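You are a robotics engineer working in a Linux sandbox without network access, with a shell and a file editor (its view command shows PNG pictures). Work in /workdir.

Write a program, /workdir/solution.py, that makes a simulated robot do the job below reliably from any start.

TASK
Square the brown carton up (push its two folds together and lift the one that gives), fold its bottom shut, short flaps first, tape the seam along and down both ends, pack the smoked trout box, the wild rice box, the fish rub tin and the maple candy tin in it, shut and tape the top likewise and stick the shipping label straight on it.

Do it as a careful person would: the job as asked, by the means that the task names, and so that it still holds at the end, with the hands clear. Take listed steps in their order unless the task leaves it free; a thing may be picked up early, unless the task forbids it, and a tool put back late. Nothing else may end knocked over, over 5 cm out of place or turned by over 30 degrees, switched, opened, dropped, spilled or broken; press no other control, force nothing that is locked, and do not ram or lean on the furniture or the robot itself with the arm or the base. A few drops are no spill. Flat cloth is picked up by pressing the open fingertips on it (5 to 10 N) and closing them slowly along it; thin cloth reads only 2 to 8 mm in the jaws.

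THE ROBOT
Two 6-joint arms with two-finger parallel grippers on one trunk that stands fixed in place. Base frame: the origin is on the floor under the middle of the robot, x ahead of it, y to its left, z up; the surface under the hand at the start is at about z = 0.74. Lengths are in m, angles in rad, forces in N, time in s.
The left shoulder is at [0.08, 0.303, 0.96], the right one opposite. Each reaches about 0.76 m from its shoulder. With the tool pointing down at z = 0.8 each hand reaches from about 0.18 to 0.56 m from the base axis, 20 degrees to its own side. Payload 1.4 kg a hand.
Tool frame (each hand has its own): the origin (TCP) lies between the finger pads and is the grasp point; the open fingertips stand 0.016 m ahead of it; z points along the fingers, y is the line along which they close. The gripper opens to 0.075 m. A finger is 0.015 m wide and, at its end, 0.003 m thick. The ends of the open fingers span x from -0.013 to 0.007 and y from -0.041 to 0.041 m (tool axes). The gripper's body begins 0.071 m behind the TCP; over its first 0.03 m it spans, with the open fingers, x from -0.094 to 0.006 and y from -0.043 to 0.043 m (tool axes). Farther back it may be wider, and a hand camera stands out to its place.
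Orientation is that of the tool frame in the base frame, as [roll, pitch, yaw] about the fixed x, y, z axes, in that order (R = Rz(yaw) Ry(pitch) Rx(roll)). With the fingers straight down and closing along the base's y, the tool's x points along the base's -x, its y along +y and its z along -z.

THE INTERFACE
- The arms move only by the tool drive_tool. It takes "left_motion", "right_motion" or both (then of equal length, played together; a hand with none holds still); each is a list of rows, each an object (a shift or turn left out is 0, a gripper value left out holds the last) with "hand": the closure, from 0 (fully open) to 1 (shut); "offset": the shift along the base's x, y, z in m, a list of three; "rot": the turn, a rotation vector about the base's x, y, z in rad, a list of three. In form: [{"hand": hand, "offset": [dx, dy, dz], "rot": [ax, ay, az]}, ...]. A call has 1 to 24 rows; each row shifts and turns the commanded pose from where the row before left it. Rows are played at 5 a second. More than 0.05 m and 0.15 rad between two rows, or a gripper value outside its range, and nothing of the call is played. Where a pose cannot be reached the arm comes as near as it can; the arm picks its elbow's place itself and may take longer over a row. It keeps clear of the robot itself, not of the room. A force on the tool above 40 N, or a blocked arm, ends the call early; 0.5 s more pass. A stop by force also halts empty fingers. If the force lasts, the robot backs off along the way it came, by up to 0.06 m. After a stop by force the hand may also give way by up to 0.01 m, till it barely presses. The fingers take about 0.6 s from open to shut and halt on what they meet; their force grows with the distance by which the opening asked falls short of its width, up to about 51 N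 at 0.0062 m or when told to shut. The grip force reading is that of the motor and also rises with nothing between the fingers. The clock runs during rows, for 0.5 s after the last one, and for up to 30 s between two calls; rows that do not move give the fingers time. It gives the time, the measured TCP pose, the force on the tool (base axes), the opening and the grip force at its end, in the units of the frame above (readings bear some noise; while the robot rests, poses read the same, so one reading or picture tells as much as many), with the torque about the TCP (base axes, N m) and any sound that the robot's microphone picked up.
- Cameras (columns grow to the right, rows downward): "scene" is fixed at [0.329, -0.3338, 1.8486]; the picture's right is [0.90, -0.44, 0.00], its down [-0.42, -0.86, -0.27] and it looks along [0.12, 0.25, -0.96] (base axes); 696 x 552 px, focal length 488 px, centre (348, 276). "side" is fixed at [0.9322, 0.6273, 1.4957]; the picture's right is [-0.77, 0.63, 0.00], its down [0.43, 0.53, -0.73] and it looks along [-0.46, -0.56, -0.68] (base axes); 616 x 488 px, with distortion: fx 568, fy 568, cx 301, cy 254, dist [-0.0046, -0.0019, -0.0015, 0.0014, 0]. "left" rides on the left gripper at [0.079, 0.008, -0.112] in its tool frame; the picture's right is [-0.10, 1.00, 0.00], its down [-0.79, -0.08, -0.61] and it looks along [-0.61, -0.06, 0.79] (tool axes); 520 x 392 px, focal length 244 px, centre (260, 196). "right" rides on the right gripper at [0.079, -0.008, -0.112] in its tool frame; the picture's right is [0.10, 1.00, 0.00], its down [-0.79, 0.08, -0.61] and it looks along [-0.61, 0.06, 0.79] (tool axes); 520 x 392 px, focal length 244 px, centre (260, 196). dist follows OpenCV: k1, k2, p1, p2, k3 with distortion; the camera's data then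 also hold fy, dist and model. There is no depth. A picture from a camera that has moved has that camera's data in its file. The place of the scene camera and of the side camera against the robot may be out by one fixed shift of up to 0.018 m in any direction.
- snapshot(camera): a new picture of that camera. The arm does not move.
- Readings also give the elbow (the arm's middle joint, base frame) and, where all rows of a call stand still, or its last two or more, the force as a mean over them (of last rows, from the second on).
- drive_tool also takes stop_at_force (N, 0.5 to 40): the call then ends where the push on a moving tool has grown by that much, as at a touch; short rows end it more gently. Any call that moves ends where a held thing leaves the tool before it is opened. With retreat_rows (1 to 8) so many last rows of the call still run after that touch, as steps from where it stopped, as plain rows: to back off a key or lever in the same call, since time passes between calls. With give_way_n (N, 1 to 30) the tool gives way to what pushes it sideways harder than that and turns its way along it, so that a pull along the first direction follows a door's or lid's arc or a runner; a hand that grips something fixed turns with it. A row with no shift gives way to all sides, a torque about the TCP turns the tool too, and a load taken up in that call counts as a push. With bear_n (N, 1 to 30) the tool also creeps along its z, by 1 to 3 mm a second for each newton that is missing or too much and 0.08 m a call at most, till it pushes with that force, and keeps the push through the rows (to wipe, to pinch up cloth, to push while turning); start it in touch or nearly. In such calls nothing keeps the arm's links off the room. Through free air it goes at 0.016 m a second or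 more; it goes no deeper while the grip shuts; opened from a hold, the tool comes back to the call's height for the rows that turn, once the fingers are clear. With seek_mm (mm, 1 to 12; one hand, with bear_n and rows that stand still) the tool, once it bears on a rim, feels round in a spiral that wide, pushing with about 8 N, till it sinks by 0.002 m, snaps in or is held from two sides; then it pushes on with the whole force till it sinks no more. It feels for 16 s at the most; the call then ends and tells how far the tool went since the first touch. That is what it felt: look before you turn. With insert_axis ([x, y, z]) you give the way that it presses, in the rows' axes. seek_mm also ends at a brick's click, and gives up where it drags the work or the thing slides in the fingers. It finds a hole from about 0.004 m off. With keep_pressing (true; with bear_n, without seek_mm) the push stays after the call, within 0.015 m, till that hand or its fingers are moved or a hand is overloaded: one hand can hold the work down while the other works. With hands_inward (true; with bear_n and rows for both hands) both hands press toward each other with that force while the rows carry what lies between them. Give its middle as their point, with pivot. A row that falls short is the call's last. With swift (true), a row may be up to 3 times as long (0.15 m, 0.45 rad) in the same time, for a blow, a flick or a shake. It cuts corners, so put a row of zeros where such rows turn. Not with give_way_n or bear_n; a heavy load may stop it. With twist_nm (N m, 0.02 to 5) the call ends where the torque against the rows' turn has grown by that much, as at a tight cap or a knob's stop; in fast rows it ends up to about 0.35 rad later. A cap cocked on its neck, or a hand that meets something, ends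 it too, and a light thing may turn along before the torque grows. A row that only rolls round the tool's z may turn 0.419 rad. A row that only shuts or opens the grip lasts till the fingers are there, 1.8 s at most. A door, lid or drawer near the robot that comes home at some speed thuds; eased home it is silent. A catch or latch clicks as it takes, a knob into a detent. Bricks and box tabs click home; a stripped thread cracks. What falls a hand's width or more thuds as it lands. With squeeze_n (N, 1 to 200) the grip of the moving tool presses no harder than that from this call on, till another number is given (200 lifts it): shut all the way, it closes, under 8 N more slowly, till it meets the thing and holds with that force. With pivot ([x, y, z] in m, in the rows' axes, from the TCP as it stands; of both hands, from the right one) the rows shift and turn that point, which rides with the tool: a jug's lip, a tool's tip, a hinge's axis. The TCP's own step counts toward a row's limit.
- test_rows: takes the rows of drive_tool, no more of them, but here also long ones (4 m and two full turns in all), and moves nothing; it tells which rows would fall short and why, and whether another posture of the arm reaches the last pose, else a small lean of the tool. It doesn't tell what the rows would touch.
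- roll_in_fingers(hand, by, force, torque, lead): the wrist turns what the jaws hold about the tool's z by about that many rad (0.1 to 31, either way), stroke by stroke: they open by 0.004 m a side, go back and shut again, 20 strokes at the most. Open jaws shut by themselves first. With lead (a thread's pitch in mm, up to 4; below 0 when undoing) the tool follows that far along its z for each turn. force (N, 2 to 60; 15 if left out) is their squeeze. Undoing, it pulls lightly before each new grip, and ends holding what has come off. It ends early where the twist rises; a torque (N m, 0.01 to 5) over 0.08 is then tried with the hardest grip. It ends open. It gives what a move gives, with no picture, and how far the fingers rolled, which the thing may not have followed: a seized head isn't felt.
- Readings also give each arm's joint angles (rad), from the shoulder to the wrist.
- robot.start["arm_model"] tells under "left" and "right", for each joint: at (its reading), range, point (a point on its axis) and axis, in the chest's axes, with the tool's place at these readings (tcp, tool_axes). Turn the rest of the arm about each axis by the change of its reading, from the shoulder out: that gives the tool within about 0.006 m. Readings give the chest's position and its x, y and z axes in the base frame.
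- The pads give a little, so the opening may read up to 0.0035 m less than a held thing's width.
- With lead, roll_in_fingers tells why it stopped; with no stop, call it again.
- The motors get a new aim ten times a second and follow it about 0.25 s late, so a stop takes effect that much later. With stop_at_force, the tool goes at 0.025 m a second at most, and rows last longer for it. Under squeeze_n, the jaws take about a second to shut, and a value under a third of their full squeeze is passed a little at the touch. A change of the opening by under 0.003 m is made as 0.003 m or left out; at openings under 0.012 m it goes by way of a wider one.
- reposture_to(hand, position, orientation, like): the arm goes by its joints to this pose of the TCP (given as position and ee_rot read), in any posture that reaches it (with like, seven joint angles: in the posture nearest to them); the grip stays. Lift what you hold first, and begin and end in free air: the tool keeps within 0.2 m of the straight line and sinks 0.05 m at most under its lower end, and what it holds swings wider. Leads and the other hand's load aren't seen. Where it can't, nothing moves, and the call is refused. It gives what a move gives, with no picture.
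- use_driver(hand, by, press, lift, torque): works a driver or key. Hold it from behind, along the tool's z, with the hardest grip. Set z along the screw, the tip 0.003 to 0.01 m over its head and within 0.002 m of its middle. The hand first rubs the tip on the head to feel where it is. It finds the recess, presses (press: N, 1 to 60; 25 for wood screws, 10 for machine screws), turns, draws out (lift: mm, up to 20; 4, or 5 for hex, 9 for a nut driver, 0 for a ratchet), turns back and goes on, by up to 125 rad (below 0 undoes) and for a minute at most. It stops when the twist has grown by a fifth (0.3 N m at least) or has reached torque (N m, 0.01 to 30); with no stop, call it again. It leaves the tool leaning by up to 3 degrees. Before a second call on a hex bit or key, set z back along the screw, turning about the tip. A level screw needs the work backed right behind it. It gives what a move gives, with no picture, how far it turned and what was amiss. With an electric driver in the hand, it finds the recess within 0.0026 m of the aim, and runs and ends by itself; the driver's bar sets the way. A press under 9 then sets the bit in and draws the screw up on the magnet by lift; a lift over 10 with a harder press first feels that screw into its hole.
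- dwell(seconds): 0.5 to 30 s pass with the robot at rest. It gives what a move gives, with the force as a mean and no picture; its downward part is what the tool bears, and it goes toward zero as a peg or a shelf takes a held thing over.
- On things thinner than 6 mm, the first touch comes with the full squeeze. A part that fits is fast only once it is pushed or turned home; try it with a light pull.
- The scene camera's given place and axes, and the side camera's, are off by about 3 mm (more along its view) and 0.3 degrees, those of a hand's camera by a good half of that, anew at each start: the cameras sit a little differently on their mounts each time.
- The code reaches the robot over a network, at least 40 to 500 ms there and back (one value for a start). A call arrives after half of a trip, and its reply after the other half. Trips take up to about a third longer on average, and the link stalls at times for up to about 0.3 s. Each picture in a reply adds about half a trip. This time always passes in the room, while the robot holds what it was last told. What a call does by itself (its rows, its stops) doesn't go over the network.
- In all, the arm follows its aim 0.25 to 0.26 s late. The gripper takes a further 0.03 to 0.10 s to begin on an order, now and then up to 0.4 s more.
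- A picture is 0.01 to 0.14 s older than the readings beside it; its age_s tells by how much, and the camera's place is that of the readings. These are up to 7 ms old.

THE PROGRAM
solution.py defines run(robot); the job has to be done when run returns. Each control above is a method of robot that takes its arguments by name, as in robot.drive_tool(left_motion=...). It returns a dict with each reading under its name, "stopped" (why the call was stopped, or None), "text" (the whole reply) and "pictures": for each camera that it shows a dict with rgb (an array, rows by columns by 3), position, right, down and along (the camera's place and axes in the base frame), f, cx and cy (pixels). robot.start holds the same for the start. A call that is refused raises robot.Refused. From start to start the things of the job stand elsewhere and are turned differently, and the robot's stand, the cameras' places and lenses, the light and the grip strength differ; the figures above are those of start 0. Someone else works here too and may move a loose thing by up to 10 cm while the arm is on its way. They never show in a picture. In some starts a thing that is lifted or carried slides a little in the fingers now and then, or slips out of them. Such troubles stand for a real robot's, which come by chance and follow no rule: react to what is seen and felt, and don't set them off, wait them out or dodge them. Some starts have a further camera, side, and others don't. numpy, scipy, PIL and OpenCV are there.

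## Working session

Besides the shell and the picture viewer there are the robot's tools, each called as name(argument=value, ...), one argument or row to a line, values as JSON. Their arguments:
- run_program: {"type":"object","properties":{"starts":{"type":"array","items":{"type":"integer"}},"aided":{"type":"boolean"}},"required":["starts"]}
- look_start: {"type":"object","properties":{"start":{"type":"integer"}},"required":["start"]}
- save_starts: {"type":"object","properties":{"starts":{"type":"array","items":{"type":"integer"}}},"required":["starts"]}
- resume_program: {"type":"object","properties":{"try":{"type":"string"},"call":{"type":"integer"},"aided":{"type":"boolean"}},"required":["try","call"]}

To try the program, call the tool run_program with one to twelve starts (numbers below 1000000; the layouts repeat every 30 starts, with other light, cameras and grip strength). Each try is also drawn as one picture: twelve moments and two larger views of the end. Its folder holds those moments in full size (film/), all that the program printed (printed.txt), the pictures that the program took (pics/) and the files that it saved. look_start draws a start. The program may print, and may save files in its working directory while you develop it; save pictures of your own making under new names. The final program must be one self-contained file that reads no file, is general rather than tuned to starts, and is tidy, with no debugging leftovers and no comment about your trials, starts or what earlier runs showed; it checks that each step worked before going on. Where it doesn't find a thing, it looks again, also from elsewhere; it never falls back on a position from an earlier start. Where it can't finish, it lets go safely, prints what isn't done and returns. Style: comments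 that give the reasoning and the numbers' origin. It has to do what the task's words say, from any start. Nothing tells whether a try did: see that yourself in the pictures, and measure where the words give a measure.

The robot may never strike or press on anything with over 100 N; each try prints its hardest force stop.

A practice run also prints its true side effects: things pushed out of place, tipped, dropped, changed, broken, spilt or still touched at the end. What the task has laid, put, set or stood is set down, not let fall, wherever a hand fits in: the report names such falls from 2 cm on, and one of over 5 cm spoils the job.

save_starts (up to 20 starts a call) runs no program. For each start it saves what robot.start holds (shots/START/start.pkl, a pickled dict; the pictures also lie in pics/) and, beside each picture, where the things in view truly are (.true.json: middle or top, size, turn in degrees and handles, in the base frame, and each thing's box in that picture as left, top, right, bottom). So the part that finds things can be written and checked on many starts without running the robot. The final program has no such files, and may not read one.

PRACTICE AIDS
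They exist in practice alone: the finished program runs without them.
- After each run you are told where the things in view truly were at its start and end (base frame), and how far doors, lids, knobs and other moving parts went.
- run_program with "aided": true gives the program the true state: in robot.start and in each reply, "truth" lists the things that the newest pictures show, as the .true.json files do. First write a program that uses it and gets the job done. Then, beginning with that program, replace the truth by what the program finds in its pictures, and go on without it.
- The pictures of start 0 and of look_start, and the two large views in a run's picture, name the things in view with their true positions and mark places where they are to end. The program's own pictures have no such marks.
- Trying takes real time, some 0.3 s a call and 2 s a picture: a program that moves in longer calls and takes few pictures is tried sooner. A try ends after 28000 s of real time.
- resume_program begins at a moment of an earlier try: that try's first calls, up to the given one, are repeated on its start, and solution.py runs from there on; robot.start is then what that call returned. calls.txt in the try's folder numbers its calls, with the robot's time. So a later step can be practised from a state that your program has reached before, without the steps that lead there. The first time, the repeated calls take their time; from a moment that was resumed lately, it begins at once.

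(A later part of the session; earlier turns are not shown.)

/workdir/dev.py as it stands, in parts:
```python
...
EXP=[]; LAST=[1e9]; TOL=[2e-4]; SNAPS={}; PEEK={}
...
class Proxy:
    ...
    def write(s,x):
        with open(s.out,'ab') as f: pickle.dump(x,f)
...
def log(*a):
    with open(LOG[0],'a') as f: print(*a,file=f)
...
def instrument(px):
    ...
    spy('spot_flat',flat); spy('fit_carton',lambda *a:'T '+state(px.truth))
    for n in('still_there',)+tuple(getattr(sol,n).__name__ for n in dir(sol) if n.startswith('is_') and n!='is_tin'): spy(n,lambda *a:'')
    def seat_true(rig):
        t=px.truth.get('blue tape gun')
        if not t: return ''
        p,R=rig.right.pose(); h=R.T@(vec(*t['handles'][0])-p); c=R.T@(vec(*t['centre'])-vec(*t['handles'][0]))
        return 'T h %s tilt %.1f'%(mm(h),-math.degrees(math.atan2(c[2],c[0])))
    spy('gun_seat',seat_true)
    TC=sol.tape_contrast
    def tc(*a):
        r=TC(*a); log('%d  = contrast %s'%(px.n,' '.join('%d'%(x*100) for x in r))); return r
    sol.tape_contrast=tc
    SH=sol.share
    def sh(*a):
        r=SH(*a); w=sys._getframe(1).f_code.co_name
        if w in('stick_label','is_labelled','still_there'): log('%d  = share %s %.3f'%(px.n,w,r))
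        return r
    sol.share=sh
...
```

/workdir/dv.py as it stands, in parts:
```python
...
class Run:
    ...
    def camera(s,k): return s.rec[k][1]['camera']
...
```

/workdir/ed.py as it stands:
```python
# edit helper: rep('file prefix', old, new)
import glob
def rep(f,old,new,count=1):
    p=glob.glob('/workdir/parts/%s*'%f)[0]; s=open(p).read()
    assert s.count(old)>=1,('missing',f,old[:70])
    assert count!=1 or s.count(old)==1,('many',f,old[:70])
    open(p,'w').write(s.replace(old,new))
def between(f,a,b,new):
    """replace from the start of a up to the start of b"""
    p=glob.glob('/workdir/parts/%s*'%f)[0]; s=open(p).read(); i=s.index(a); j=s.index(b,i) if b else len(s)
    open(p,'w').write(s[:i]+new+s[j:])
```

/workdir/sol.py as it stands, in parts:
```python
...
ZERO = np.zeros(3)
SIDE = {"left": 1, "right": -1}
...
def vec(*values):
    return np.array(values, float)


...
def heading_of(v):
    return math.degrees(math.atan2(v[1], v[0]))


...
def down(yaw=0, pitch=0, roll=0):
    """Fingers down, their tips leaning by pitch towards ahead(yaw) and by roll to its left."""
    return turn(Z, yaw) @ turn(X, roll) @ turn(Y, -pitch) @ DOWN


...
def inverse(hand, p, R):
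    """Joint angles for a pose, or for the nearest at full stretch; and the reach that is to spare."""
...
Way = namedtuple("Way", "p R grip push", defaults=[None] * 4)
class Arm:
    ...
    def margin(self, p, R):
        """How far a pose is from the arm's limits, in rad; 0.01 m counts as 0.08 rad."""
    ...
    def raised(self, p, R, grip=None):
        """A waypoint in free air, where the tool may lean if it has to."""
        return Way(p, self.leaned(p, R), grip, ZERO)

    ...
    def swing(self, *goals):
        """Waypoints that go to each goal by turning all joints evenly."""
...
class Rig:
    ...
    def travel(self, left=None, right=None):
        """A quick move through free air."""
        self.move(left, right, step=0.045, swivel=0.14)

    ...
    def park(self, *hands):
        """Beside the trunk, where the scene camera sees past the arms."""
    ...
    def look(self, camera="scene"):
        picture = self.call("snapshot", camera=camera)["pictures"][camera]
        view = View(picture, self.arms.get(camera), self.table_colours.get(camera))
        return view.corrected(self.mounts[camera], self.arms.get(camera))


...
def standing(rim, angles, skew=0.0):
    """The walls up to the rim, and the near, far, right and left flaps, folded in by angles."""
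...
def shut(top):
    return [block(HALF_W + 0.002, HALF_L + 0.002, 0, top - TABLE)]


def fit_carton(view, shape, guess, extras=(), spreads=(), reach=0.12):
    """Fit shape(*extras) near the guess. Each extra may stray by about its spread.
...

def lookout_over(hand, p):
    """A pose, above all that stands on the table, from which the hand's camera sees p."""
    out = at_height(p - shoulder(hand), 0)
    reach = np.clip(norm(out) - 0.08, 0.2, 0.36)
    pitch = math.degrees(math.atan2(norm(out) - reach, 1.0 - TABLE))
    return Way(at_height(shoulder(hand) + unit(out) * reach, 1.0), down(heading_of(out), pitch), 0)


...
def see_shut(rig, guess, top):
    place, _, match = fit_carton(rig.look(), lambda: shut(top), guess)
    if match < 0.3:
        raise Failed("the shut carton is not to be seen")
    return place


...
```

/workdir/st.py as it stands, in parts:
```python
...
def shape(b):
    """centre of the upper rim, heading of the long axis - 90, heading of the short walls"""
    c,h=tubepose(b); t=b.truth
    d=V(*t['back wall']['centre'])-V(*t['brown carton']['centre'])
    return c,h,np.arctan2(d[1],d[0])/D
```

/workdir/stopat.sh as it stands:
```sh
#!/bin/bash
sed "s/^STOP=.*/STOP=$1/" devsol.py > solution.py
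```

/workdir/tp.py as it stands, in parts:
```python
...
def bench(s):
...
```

```bash
cd /workdir; cat parts/85* parts/88*
```

```text
# ---------------------------------------------------------------- turning over and packing

def turn_over(rig, bench):
    """Clamp the end walls between the hands, lift, and roll the left wrist by half a turn.

    The left hand's two fingertips drive the carton; the right's shut tips are its other bearing.
    """
    def clamp(place, height, roll, push=0.0, gap=0.0):
        box = Box(place, height)
        axis = turn(box.across, 3) @ box.along
        left_R = turn(axis, roll) @ frame(-axis, -Z)
        right_R = level(place.heading + 82, 22, 80)
        half = HALF_L + CARD + gap
        return {"left": Way(tip_at(box.origin + axis * half, left_R), left_R, closure(0.045), -axis * push),
                "right": Way(tip_at(box.origin - axis * half, right_R, 0.002), right_R, 1, axis * push)}

    # The lower fingertip is just on the wall. Lifted to `high`, the flaps swing clear of the table.
    held, high = RIM_UPSIDE_DOWN - WALL + 0.034, 0.905
    for _ in range(3):
        rig.park(*SIDE)
        start = see_shut(rig, bench.carton, RIM_UPSIDE_DOWN + CARD)
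        above = clamp(start, held + 0.1, -90, gap=0.04)
        rig.travel(**{hand: arm.swing(arm.raised(*above[hand][:3])) for hand, arm in rig.arms.items()})
        rig.move(**clamp(start, held, -90, gap=0.025))
        rig.settle(*SIDE)
        if still_there(rig, shut(RIM_UPSIDE_DOWN), start):
            break
        rig.move(**{hand: arm.rise(0.98) for hand, arm in rig.arms.items()})
    else:
        raise Failed("the carton does not stay put")
    rig.move(**together(clamp(start, held, -90), clamp(start, held, -90, 8)), step=0.01)
    rig.move(**clamp(start, high, -90, 8), step=0.015)
    for f in (0.25, 0.5, 0.75, 1):
        place = Place(start.p + (TURNED_AT.p - start.p) * f, start.heading + (TURNED_AT.heading - start.heading) * f)
        rig.move(**clamp(place, high, -90 + 180 * f, 8), swivel=0.1)
    low = TABLE + RIM_UPSIDE_DOWN + CARD - held
    rig.move(**clamp(TURNED_AT, low + 0.015, 90, 8), step=0.015)
    rig.move(**clamp(TURNED_AT, low - 0.008, 90, 8), step=0.008)
    rig.move(**together(clamp(TURNED_AT, low - 0.004, 90), clamp(TURNED_AT, low, 90, gap=0.03)), step=0.012)
    rig.move(**{hand: arm.rise(1.0) for hand, arm in rig.arms.items()})
    bench.carton = TURNED_AT


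# Across, along, the TCP's height, the tool's yaw against the carton, and its roll. The right short
# flap will be folded deep inside, so that end stays empty. The boxes lie across the middle, rice on
# trout, and the tins stand at the left end, where the hand leans away from the long walls.
PLACES_INSIDE = {TROUT: (-0.042, 0, 0.804, 0, 0), RICE: (-0.04, 0, 0.816, 0, 0),
                 FISH_RUB: (-0.035, 0.066, 0.802, -90, -10), MAPLE: (0.035, 0.066, 0.802, -90, 10)}


def put_inside(rig, bench, good):
    """Say whether the good was still in the hand to be put in."""
    arm = rig.left
    across, along, height, yaw, roll = PLACES_INSIDE[good]
    for _ in range(3):
        box = Box(bench.carton, RIM_UPRIGHT)
        p, R = at_height(box.at(across, along), height), down(box.heading + yaw, 0, roll)
        # Carried level, as it was taken, so that its far end clears the flaps.
        over = arm.raised(at_height(p, 0.98), down(box.heading + yaw, PACKING_HOLDS[good][0], roll))
        rig.move(left=[arm.rise(0.98), over], step=0.04, swivel=0.14)
        if still_there(rig, standing(RIM_UPRIGHT, (0,) * 4), bench.carton):
            break
        rig.park("left")
        bench.carton, _ = see_open(rig, bench.carton, RIM_UPRIGHT)
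    else:
        raise Failed("the carton does not stay put")
    rig.settle("left")
    if not has_good(rig, good):
        let_go(rig, "left", 0.075)
        return False
    rig.move(left=[arm.raised(at_height(p, 0.92), R), arm.raised(at_height(p, 0.87), R)], step=0.02)
    rig.settle("left")
    rig.move(left=[Way(p + Z * 0.02, R), Way(p, R)], step=0.012)
    let_go(rig, "left", good.width + 0.013)
    rig.move(left=[arm.raised(at_height(p, 0.88), R), over])
    return True


def is_packed(rig, bench, good, released):
    """A good that was let go in the carton may be hidden there; one that slipped has to be seen in it."""
    rig.park("left")
    seen = spot_good(rig.look(), good, bench.gun, None if released else postures(good))
    return footprint(put(shut(TABLE), bench.carton))[tuple(cells(seen.p))] if seen else released


def pack(rig, bench):
    carry_by_flaps(rig, bench, RIM_UPRIGHT, PACK_AT)
    rig.move(left=Way(grip=0.5), right=Way(grip=0.5))
    rig.move(**{hand: arm.rise(1.0) for hand, arm in rig.arms.items()})
    rig.park(*SIDE)
    for good in list(bench.goods):
        for _ in range(4):
            set_goods_aside(rig, bench, GRID[..., 1] - GOODS_FROM_Y + 0.05)
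            bench.carton, _ = see_open(rig, bench.carton, RIM_UPRIGHT)
            hold = best_hold(rig.left, bench, good, bench.goods[good], True)
            released = take_good(rig, bench, good, hold) and put_inside(rig, bench, good)
            if is_packed(rig, bench, good, released):
                del bench.goods[good]
                break
            lay_flat(rig, bench, good)
        else:
            raise Failed(f"the {good.name} could not be packed")


# ---------------------------------------------------------------- the label

def label_tool(p, heading, dip):
    """Fingertips at p, one over the other, pointing along the heading; the camera is to their left."""
    R = frame(turn(ahead(heading + 90), dip) @ ahead(heading), ahead(heading + 90))
    return Way(tip_at(p, R), R)


def take_label(rig, bench):
    """Pinch the end that stands 24 mm out of the feeder, as flatly as the arm can, and draw it off."""
    arm = rig.right
    for _ in range(3):
        rig.park("right")
        label = find(rig, "shipping label", spot_label, "right", [bench.label.p])
        along = ahead(label.heading)
        end = at_height(label.p, LABEL_HEIGHT) - along * 0.038
        dip = max(range(40, 71, 5), key=lambda dip: min(0.1, arm.margin(*label_tool(end, label.heading, dip)[:2])))
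        p, R = label_tool(end, label.heading, dip)[:2]
        ready = p - R[:, 2] * 0.06
        rig.travel(right=arm.swing(arm.raised(ready + Z * 0.08, R, closure(0.04))) + [arm.raised(ready, R)])
        rig.settle("right")
        seen = spot_label(rig.look("right"))
        if not seen or norm(seen.p - label.p) < 0.012:
            # A steep lower finger would land on the label's end, so it comes down short of it.
            rig.move(right=[Way(p - along * 0.015, R), Way(p, R)], step=0.012)
            rig.settle("right")
            # Its glue side sticks to the lower finger, so the hand rises as that finger comes in.
            rig.move(right=[Way(p + Z * up, R, grip)
                            for up, grip in ((0.004, 0.7), (0.008, 0.85), (0.012, 1))], hold=3)
            rig.move(right=[arm.raised(p - along * back + Z * up, R)
                            for back, up in ((0.02, 0.025), (0.03, 0.06), (0.03, 0.14))], step=0.012)
            return
        rig.move(right=arm.rise(0.98))
    raise Failed("the shipping label could not be taken")


def paper_on(view, top):
    """The pixels over the carton's top that are pale, and not the colour of card or tape."""
    colours = Colours(view)
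    window, mask = outline(view, top)
    over = np.zeros(colours.tan.shape, bool)
    over[window] = mask > 0.5
    return over & ~colours.tan & (colours.light > 0)


def is_labelled(view, bare, place, top):
    """The paper that is new since the top was bare has the label's size, and lies in line with the seam."""
    lid = put(shut(top), place)
    shape = [block(0.057, 0.038, top - TABLE, top - TABLE)]
    paper = cv2.morphologyEx(paper_on(view, lid).astype(np.uint8), cv2.MORPH_CLOSE, np.ones((7, 7), np.uint8)) > 0
    near_flap = place.p - ahead(place.heading) * 0.03
    label = fit_shape(view, np.where(paper, ~bare, -1), shape, lambda _: near_flap, range(0, 180, 15))
    return share(view, paper, put(shape, label)) > 0.8 and abs(wrap(label.heading - place.heading - 90, 180)) < 10


def stick_label(rig, bench):
    """On the near flap, along the seam, as the leaflet shows it."""
    top, across = RIM_UPRIGHT + CARD, -0.034

    def see():
        bench.carton = see_shut(rig, bench.carton, top)
        return Box(bench.carton, top), put(shut(top), bench.carton)

    def held(along, up, dip=25):
        return label_tool(box.at(across, along, up), box.heading + 90, dip)

    rig.park(*SIDE)
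    box, lid = see()
    bare = paper_on(rig.look(), lid)  # glare on the tape
    for _ in range(3):
        take_label(rig, bench)
        rig.travel(right=rig.right.swing(held(-0.1, 0.13, 35), held(-0.035, 0.09)))
        if not still_there(rig, shut(top), bench.carton):
            box, lid = see()
            rig.move(right=held(-0.035, 0.09))
        # It is too thin to be felt in the jaws. Hanging from them, it hides a tenth of the top.
        view = rig.look()
        if share(view, paper_on(view, lid) & ~bare, lid) > 0.03:
            break
    else:
        raise Failed("the shipping label did not come off its feeder")
    rig.settle("right")
    # Its free end lands first. The lower finger's rib keeps the held end 15 mm up.
    rig.move(right=[held(-0.03, 0.06), held(-0.035, 0.045), held(-0.04, 0.03), held(-0.043, 0.015)], step=0.008)
    way_in = rig.left.swing(LEFT_WAITS) + fingertip_way_in(box)
    rig.move(left=way_in + [fingertip(box, across, 0.028, 0.03)], step=0.035)
    rig.settle("left")
    rig.move(left=[fingertip(box, across, 0.028, 0), fingertip(box, across, 0.028, 0, 8)], step=0.012)
    rig.move(right=Way(grip=closure(0.011)))
    rig.move(right=[held(-0.055, 0.014), held(-0.085, 0.016), held(-0.115, 0.03)], step=0.008)
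    rig.travel(right=rig.right.rise(0.98))
    rig.park("right")
    for along in (0.003, -0.022, -0.045, 0.05):
        rig.move(left=[Way(push=ZERO), Way(rig.left.p + Z * 0.015), fingertip(box, across, along, 0.015),
                       fingertip(box, across, along, 0), fingertip(box, across, along, 0, 6)], step=0.015, hold=2)
    rig.move(left=[Way(push=ZERO)] + fingertip_way_in(box)[::-1], step=0.035)
    rig.park("left")
    if not is_labelled(rig.look(), bare, bench.carton, top):
        raise Failed("the shipping label is not straight on the carton")


def put_gun_back(rig, bench):
    """The carton now stands near where the gun lay, so it is first pushed to the left."""
    top = RIM_UPRIGHT + CARD
    rig.park(*SIDE)
    box = Box(see_shut(rig, bench.carton, top), TABLE + 0.05)
    R = down(box.heading + 90, 30)
    way = max(solid[:, 1].max() for solid in put(GUN_PLAN, bench.gun_home)) + 0.05 + HALF_L - box.origin[1]

    def pusher(along, up=0.0):
        return Way(tip_at(box.at(0, -HALF_L - 0.012 + along, up), R), R, 0)

    if way > 0:
        rig.travel(right=rig.right.swing(pusher(-0.03, 0.16)) + [pusher(-0.03)])
        rig.move(right=pusher(way + 0.02), step=0.012)
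        rig.move(right=[pusher(way - 0.02), rig.right.raised(*pusher(way - 0.04, 0.16)[:2])])
    move_gun(rig, bench, bench.gun_home)
```

```bash
cd /workdir; cat t27.py; grep -n "see_open\|see_shut\|see_lying\|fit_carton" sol.py; grep -n "SHUT_AT\|STAND_AT\|PACK_AT\|TURNED_AT\|FLAT_AT" parts/50* | head
```

```text
import sys,glob,re,dev,numpy as np,pickle
from sol import *
tot=0
for d in sorted(glob.glob('runs/*_start*')):
    if int(d[5:8])<88 or not glob.glob(d+'/rec.pkl'): continue
    R={};par=False
    with open(d+'/rec.pkl','rb') as f:
        while True:
            try: x=pickle.load(f)
            except Exception: break
            if x[0]!='parent': x[3].pop('pictures',None); R[x[0]]=x[1:]
            else: par=True
    tot+=not par
    L=open(d+'/log.txt').read().splitlines()
    for n,(c,a,r) in R.items():
        if c=='drive_tool' and r['stopped'] and 'held thing' in r['stopped']:
            w=next((l for l in L if l.split()[0].isdigit() and int(l.split()[0])>=n and ':' in l.split()[2]),'? ? ?').split()[2]
            if 'flap' in w: continue
            h='left' if '(left' in r['stopped'] else 'right'
            def T(k):
                for m in range(k,k+12):
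                    if m in R and 'truth' in R[m][2]: return {t['name']:t for t in R[m][2]['truth']}
                return {}
            t=T(n+1); o=''
            for nm,x in t.items():
                if (h=='left' and ('tin' in nm or 'box' in nm)) or (h=='right' and 'gun' in nm):
                    if x['tilt']>3 or h=='right': o+=' %s t%d z%.3f'%(nm[:9],x['tilt'],x['centre'][2])
            print(d[5:],n,w,h,r['stopped'][11:18],'z%.3f'%r[h+'_position'][2],o)
print(tot)
977:def fit_carton(view, shape, guess, extras=(), spreads=(), reach=0.12):
1609:def see_lying(rig, guess):
1615:    place, (slant,), match = fit_carton(rig.look(), lying_tube, guess, (80,), (12,))
1624:            bench.carton, _ = see_lying(rig, Place(middle, bench.flat.heading))
1642:        tube, slant = see_lying(rig, bench.carton)
1726:def see_open(rig, guess, rim, angles=(0, 0, 0, 0), least=0.55):
1728:    place, extras, match = fit_carton(rig.look(), lambda *e: standing(rim, e[:4], e[4]), guess,
1735:def see_shut(rig, guess, top):
1736:    place, _, match = fit_carton(rig.look(), lambda: shut(top), guess)
1755:        seen = place, skew = see_open(rig, bench.carton, rim)
1820:    bench.carton, _ = see_open(rig, bench.carton, rim, (near, far, 95, 95), least=0.25)
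1927:        bench.carton = see_shut(rig, bench.carton, rim + CARD)
2163:        bench.carton = see_shut(rig, bench.carton, rim + CARD)
2206:        start = see_shut(rig, bench.carton, RIM_UPSIDE_DOWN + CARD)
2249:        bench.carton, _ = see_open(rig, bench.carton, RIM_UPRIGHT)
2279:            bench.carton, _ = see_open(rig, bench.carton, RIM_UPRIGHT)
2350:        bench.carton = see_shut(rig, bench.carton, top)
2395:    box = Box(see_shut(rig, bench.carton, top), TABLE + 0.05)
7:FLAT_AT = Place(vec(0.42, 0.02, TABLE), 0)
8:STAND_AT = Place(vec(0.43, 0.02, TABLE), 0)
9:SHUT_AT = Place(vec(0.45, -0.105, TABLE), 5)
11:TURNED_AT = Place(vec(0.41, -0.05, TABLE), 4)
12:PACK_AT = Place(vec(0.40, 0.02, TABLE), 0)
79:            p = FLAT_AT.p
81:                choices = FLAT_AT.p + np.outer(np.arange(-0.1, 0.06, 0.01), X)
106:        at_work = put(shut(TABLE), SHUT_AT) + put(shut(TABLE), FOLDED_AT)
```

```bash
cd /workdir; ./py - <<'E'
from ed import *
rep('45','''def lookout_over(hand, p):''','''def see_from_beside(rig, hand, p):
    """A picture of what stands at p, by a hand that keeps out of its way and of the other hand's."""
    beside = vec(0.34, 0.42 * SIDE[hand], 1.04)
    rig.travel(**{hand: rig.arms[hand].swing(Way(beside, down(heading_of(p - beside)), 0)) + [Way(), Way()]})
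    view = rig.look(hand)
    rig.park(hand)
    return view


def see_carton(rig, shape, guess, least, extras=(), spreads=(), hand="right"):
    """Its place and extras: from above, or else by the parked hand's camera. No place if neither shows that shape."""
    place, fitted, match = fit_carton(rig.look(), shape, guess, extras, spreads)
    if match < least:
        place, fitted, match = fit_carton(see_from_beside(rig, hand, guess.p), shape, guess, extras, spreads)
    return place if match >= least else None, fitted


def lookout_over(hand, p):''')
rep('70','''    place, (slant,), match = fit_carton(rig.look(), lying_tube, guess, (80,), (12,))
    return place if match > 0.5 and 60 < slant < 102 else None, slant''','''    place, (slant,) = see_carton(rig, lying_tube, guess, 0.5, (80,), (12,))
    return place if 60 < slant < 102 else None, slant''')
rep('75','''    place, extras, match = fit_carton(rig.look(), lambda *e: standing(rim, e[:4], e[4]), guess,
                                      (*angles, 0), (5, 5, 5, 5, 8))
    if match < least:''','''    place, extras = see_carton(rig, lambda *e: standing(rim, e[:4], e[4]), guess, least, (*angles, 0), (5, 5, 5, 5, 8))
    if not place:''')
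rep('75','''def see_shut(rig, guess, top):
    place, _, match = fit_carton(rig.look(), lambda: shut(top), guess)
    if match < 0.3:''','''def see_shut(rig, guess, top, hand="right"):
    place, _ = see_carton(rig, lambda: shut(top), guess, 0.3, hand=hand)
    if not place:''')
rep('88','''        bench.carton = see_shut(rig, bench.carton, top)
        return Box''','''        bench.carton = see_shut(rig, bench.carton, top, "left")
        return Box''')
E
./mk all
./py - <<'E'
from sol import *
class A(Arm):
    def __init__(s,h): s.hand=h; s.offsets=np.zeros(6); s.shift=ZERO
for h in SIDE:
    a=A(h); b=vec(0.34,0.42*SIDE[h],1.04)
    for p in [(0.43,0.02),(0.45,-0.105),(0.35,-0.2),(0.55,0.12),(0.3,0.1),(0.55,-0.2)]:
        R=down(heading_of(vec(*p,0)-b)); print(h,p,round(a.margin(b,R),2),inverse(h,b,R)[0].round(2))
E
cat devsol.py; sed -n '/^def instrument/,/^def go/p' dev.py | grep -n "spy('fit" 
```

```text
long lines 0 max 120
left (0.43, 0.02) -0.03 [ 0.26  0.13 -0.12  1.56  0.    1.61]
left (0.45, -0.105) -0.03 [ 0.26  0.13 -0.12  1.56  0.    1.62]
left (0.35, -0.2) -0.02 [ 0.26  0.1  -0.09  1.56  0.    1.82]
left (0.55, 0.12) -0.04 [ 0.27  0.2  -0.2   1.58  0.    1.23]
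left (0.3, 0.1) -0.02 [ 0.27  0.07 -0.06  1.56  0.    1.97]
left (0.55, -0.2) -0.03 [ 0.26  0.15 -0.15  1.57  0.    1.5 ]
right (0.43, 0.02) -0.03 [-0.26  0.13 -0.12  1.56  0.   -1.63]
right (0.45, -0.105) -0.03 [-0.26  0.15 -0.15  1.57  0.   -1.5 ]
right (0.35, -0.2) -0.03 [-0.26  0.1  -0.09  1.56  0.   -1.79]
right (0.55, 0.12) -0.03 [-0.26  0.16 -0.15  1.57  0.   -1.46]
right (0.3, 0.1) -0.02 [-0.27  0.08 -0.07  1.56  0.   -1.92]
right (0.55, -0.2) -0.05 [-0.28  0.22 -0.23  1.58  0.   -1.09]
import sys; sys.path.insert(0,'/workdir')
import dev
def run(robot): dev.run(robot,STOP)
STOP=99
35:    spy('spot_flat',flat); spy('fit_carton',lambda *a:'T '+state(px.truth))
```

```bash
cd /workdir; ./py - <<'E'
from ed import *
rep('45','''    beside = vec(0.34, 0.42 * SIDE[hand], 1.04)
    rig.travel(**{hand: rig.arms[hand].swing(Way(beside, down(heading_of(p - beside)), 0)) + [Way(), Way()]})
''','''    arm, beside = rig.arms[hand], vec(0.36, 0.4 * SIDE[hand], 1.0)
    rig.travel(**{hand: arm.swing(arm.raised(beside, down(heading_of(p - beside)), 0)) + [Way(), Way()]})
''')
s=open('dev.py').read()
s=s.replace('''    TC=sol.tape_contrast
''','''    if hasattr(sol,'see_carton') and BESIDE[0]:
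        SC=sol.see_carton
        def sc(rig,shape,guess,least,extras=(),spreads=(),hand='right'):
            r=SC(rig,shape,guess,least,extras,spreads,hand)
            log('%d  beside %s least %.2f'%(px.n,hand,least)); sol.fit_carton(sol.see_from_beside(rig,hand,guess.p),shape,guess,extras,spreads); return r
        sol.see_carton=sc
    TC=sol.tape_contrast
''').replace("EXP=[];","BESIDE=[os.getcwd().split('_start')[-1] in('240','245','256')]; EXP=[];")
open('dev.py','w').write(s)
E
./mk all; cp sol.py old/sol122.py; rm -f resume/*.pkl; ./stopat.sh 99
```

```text
long lines 0 max 120
```

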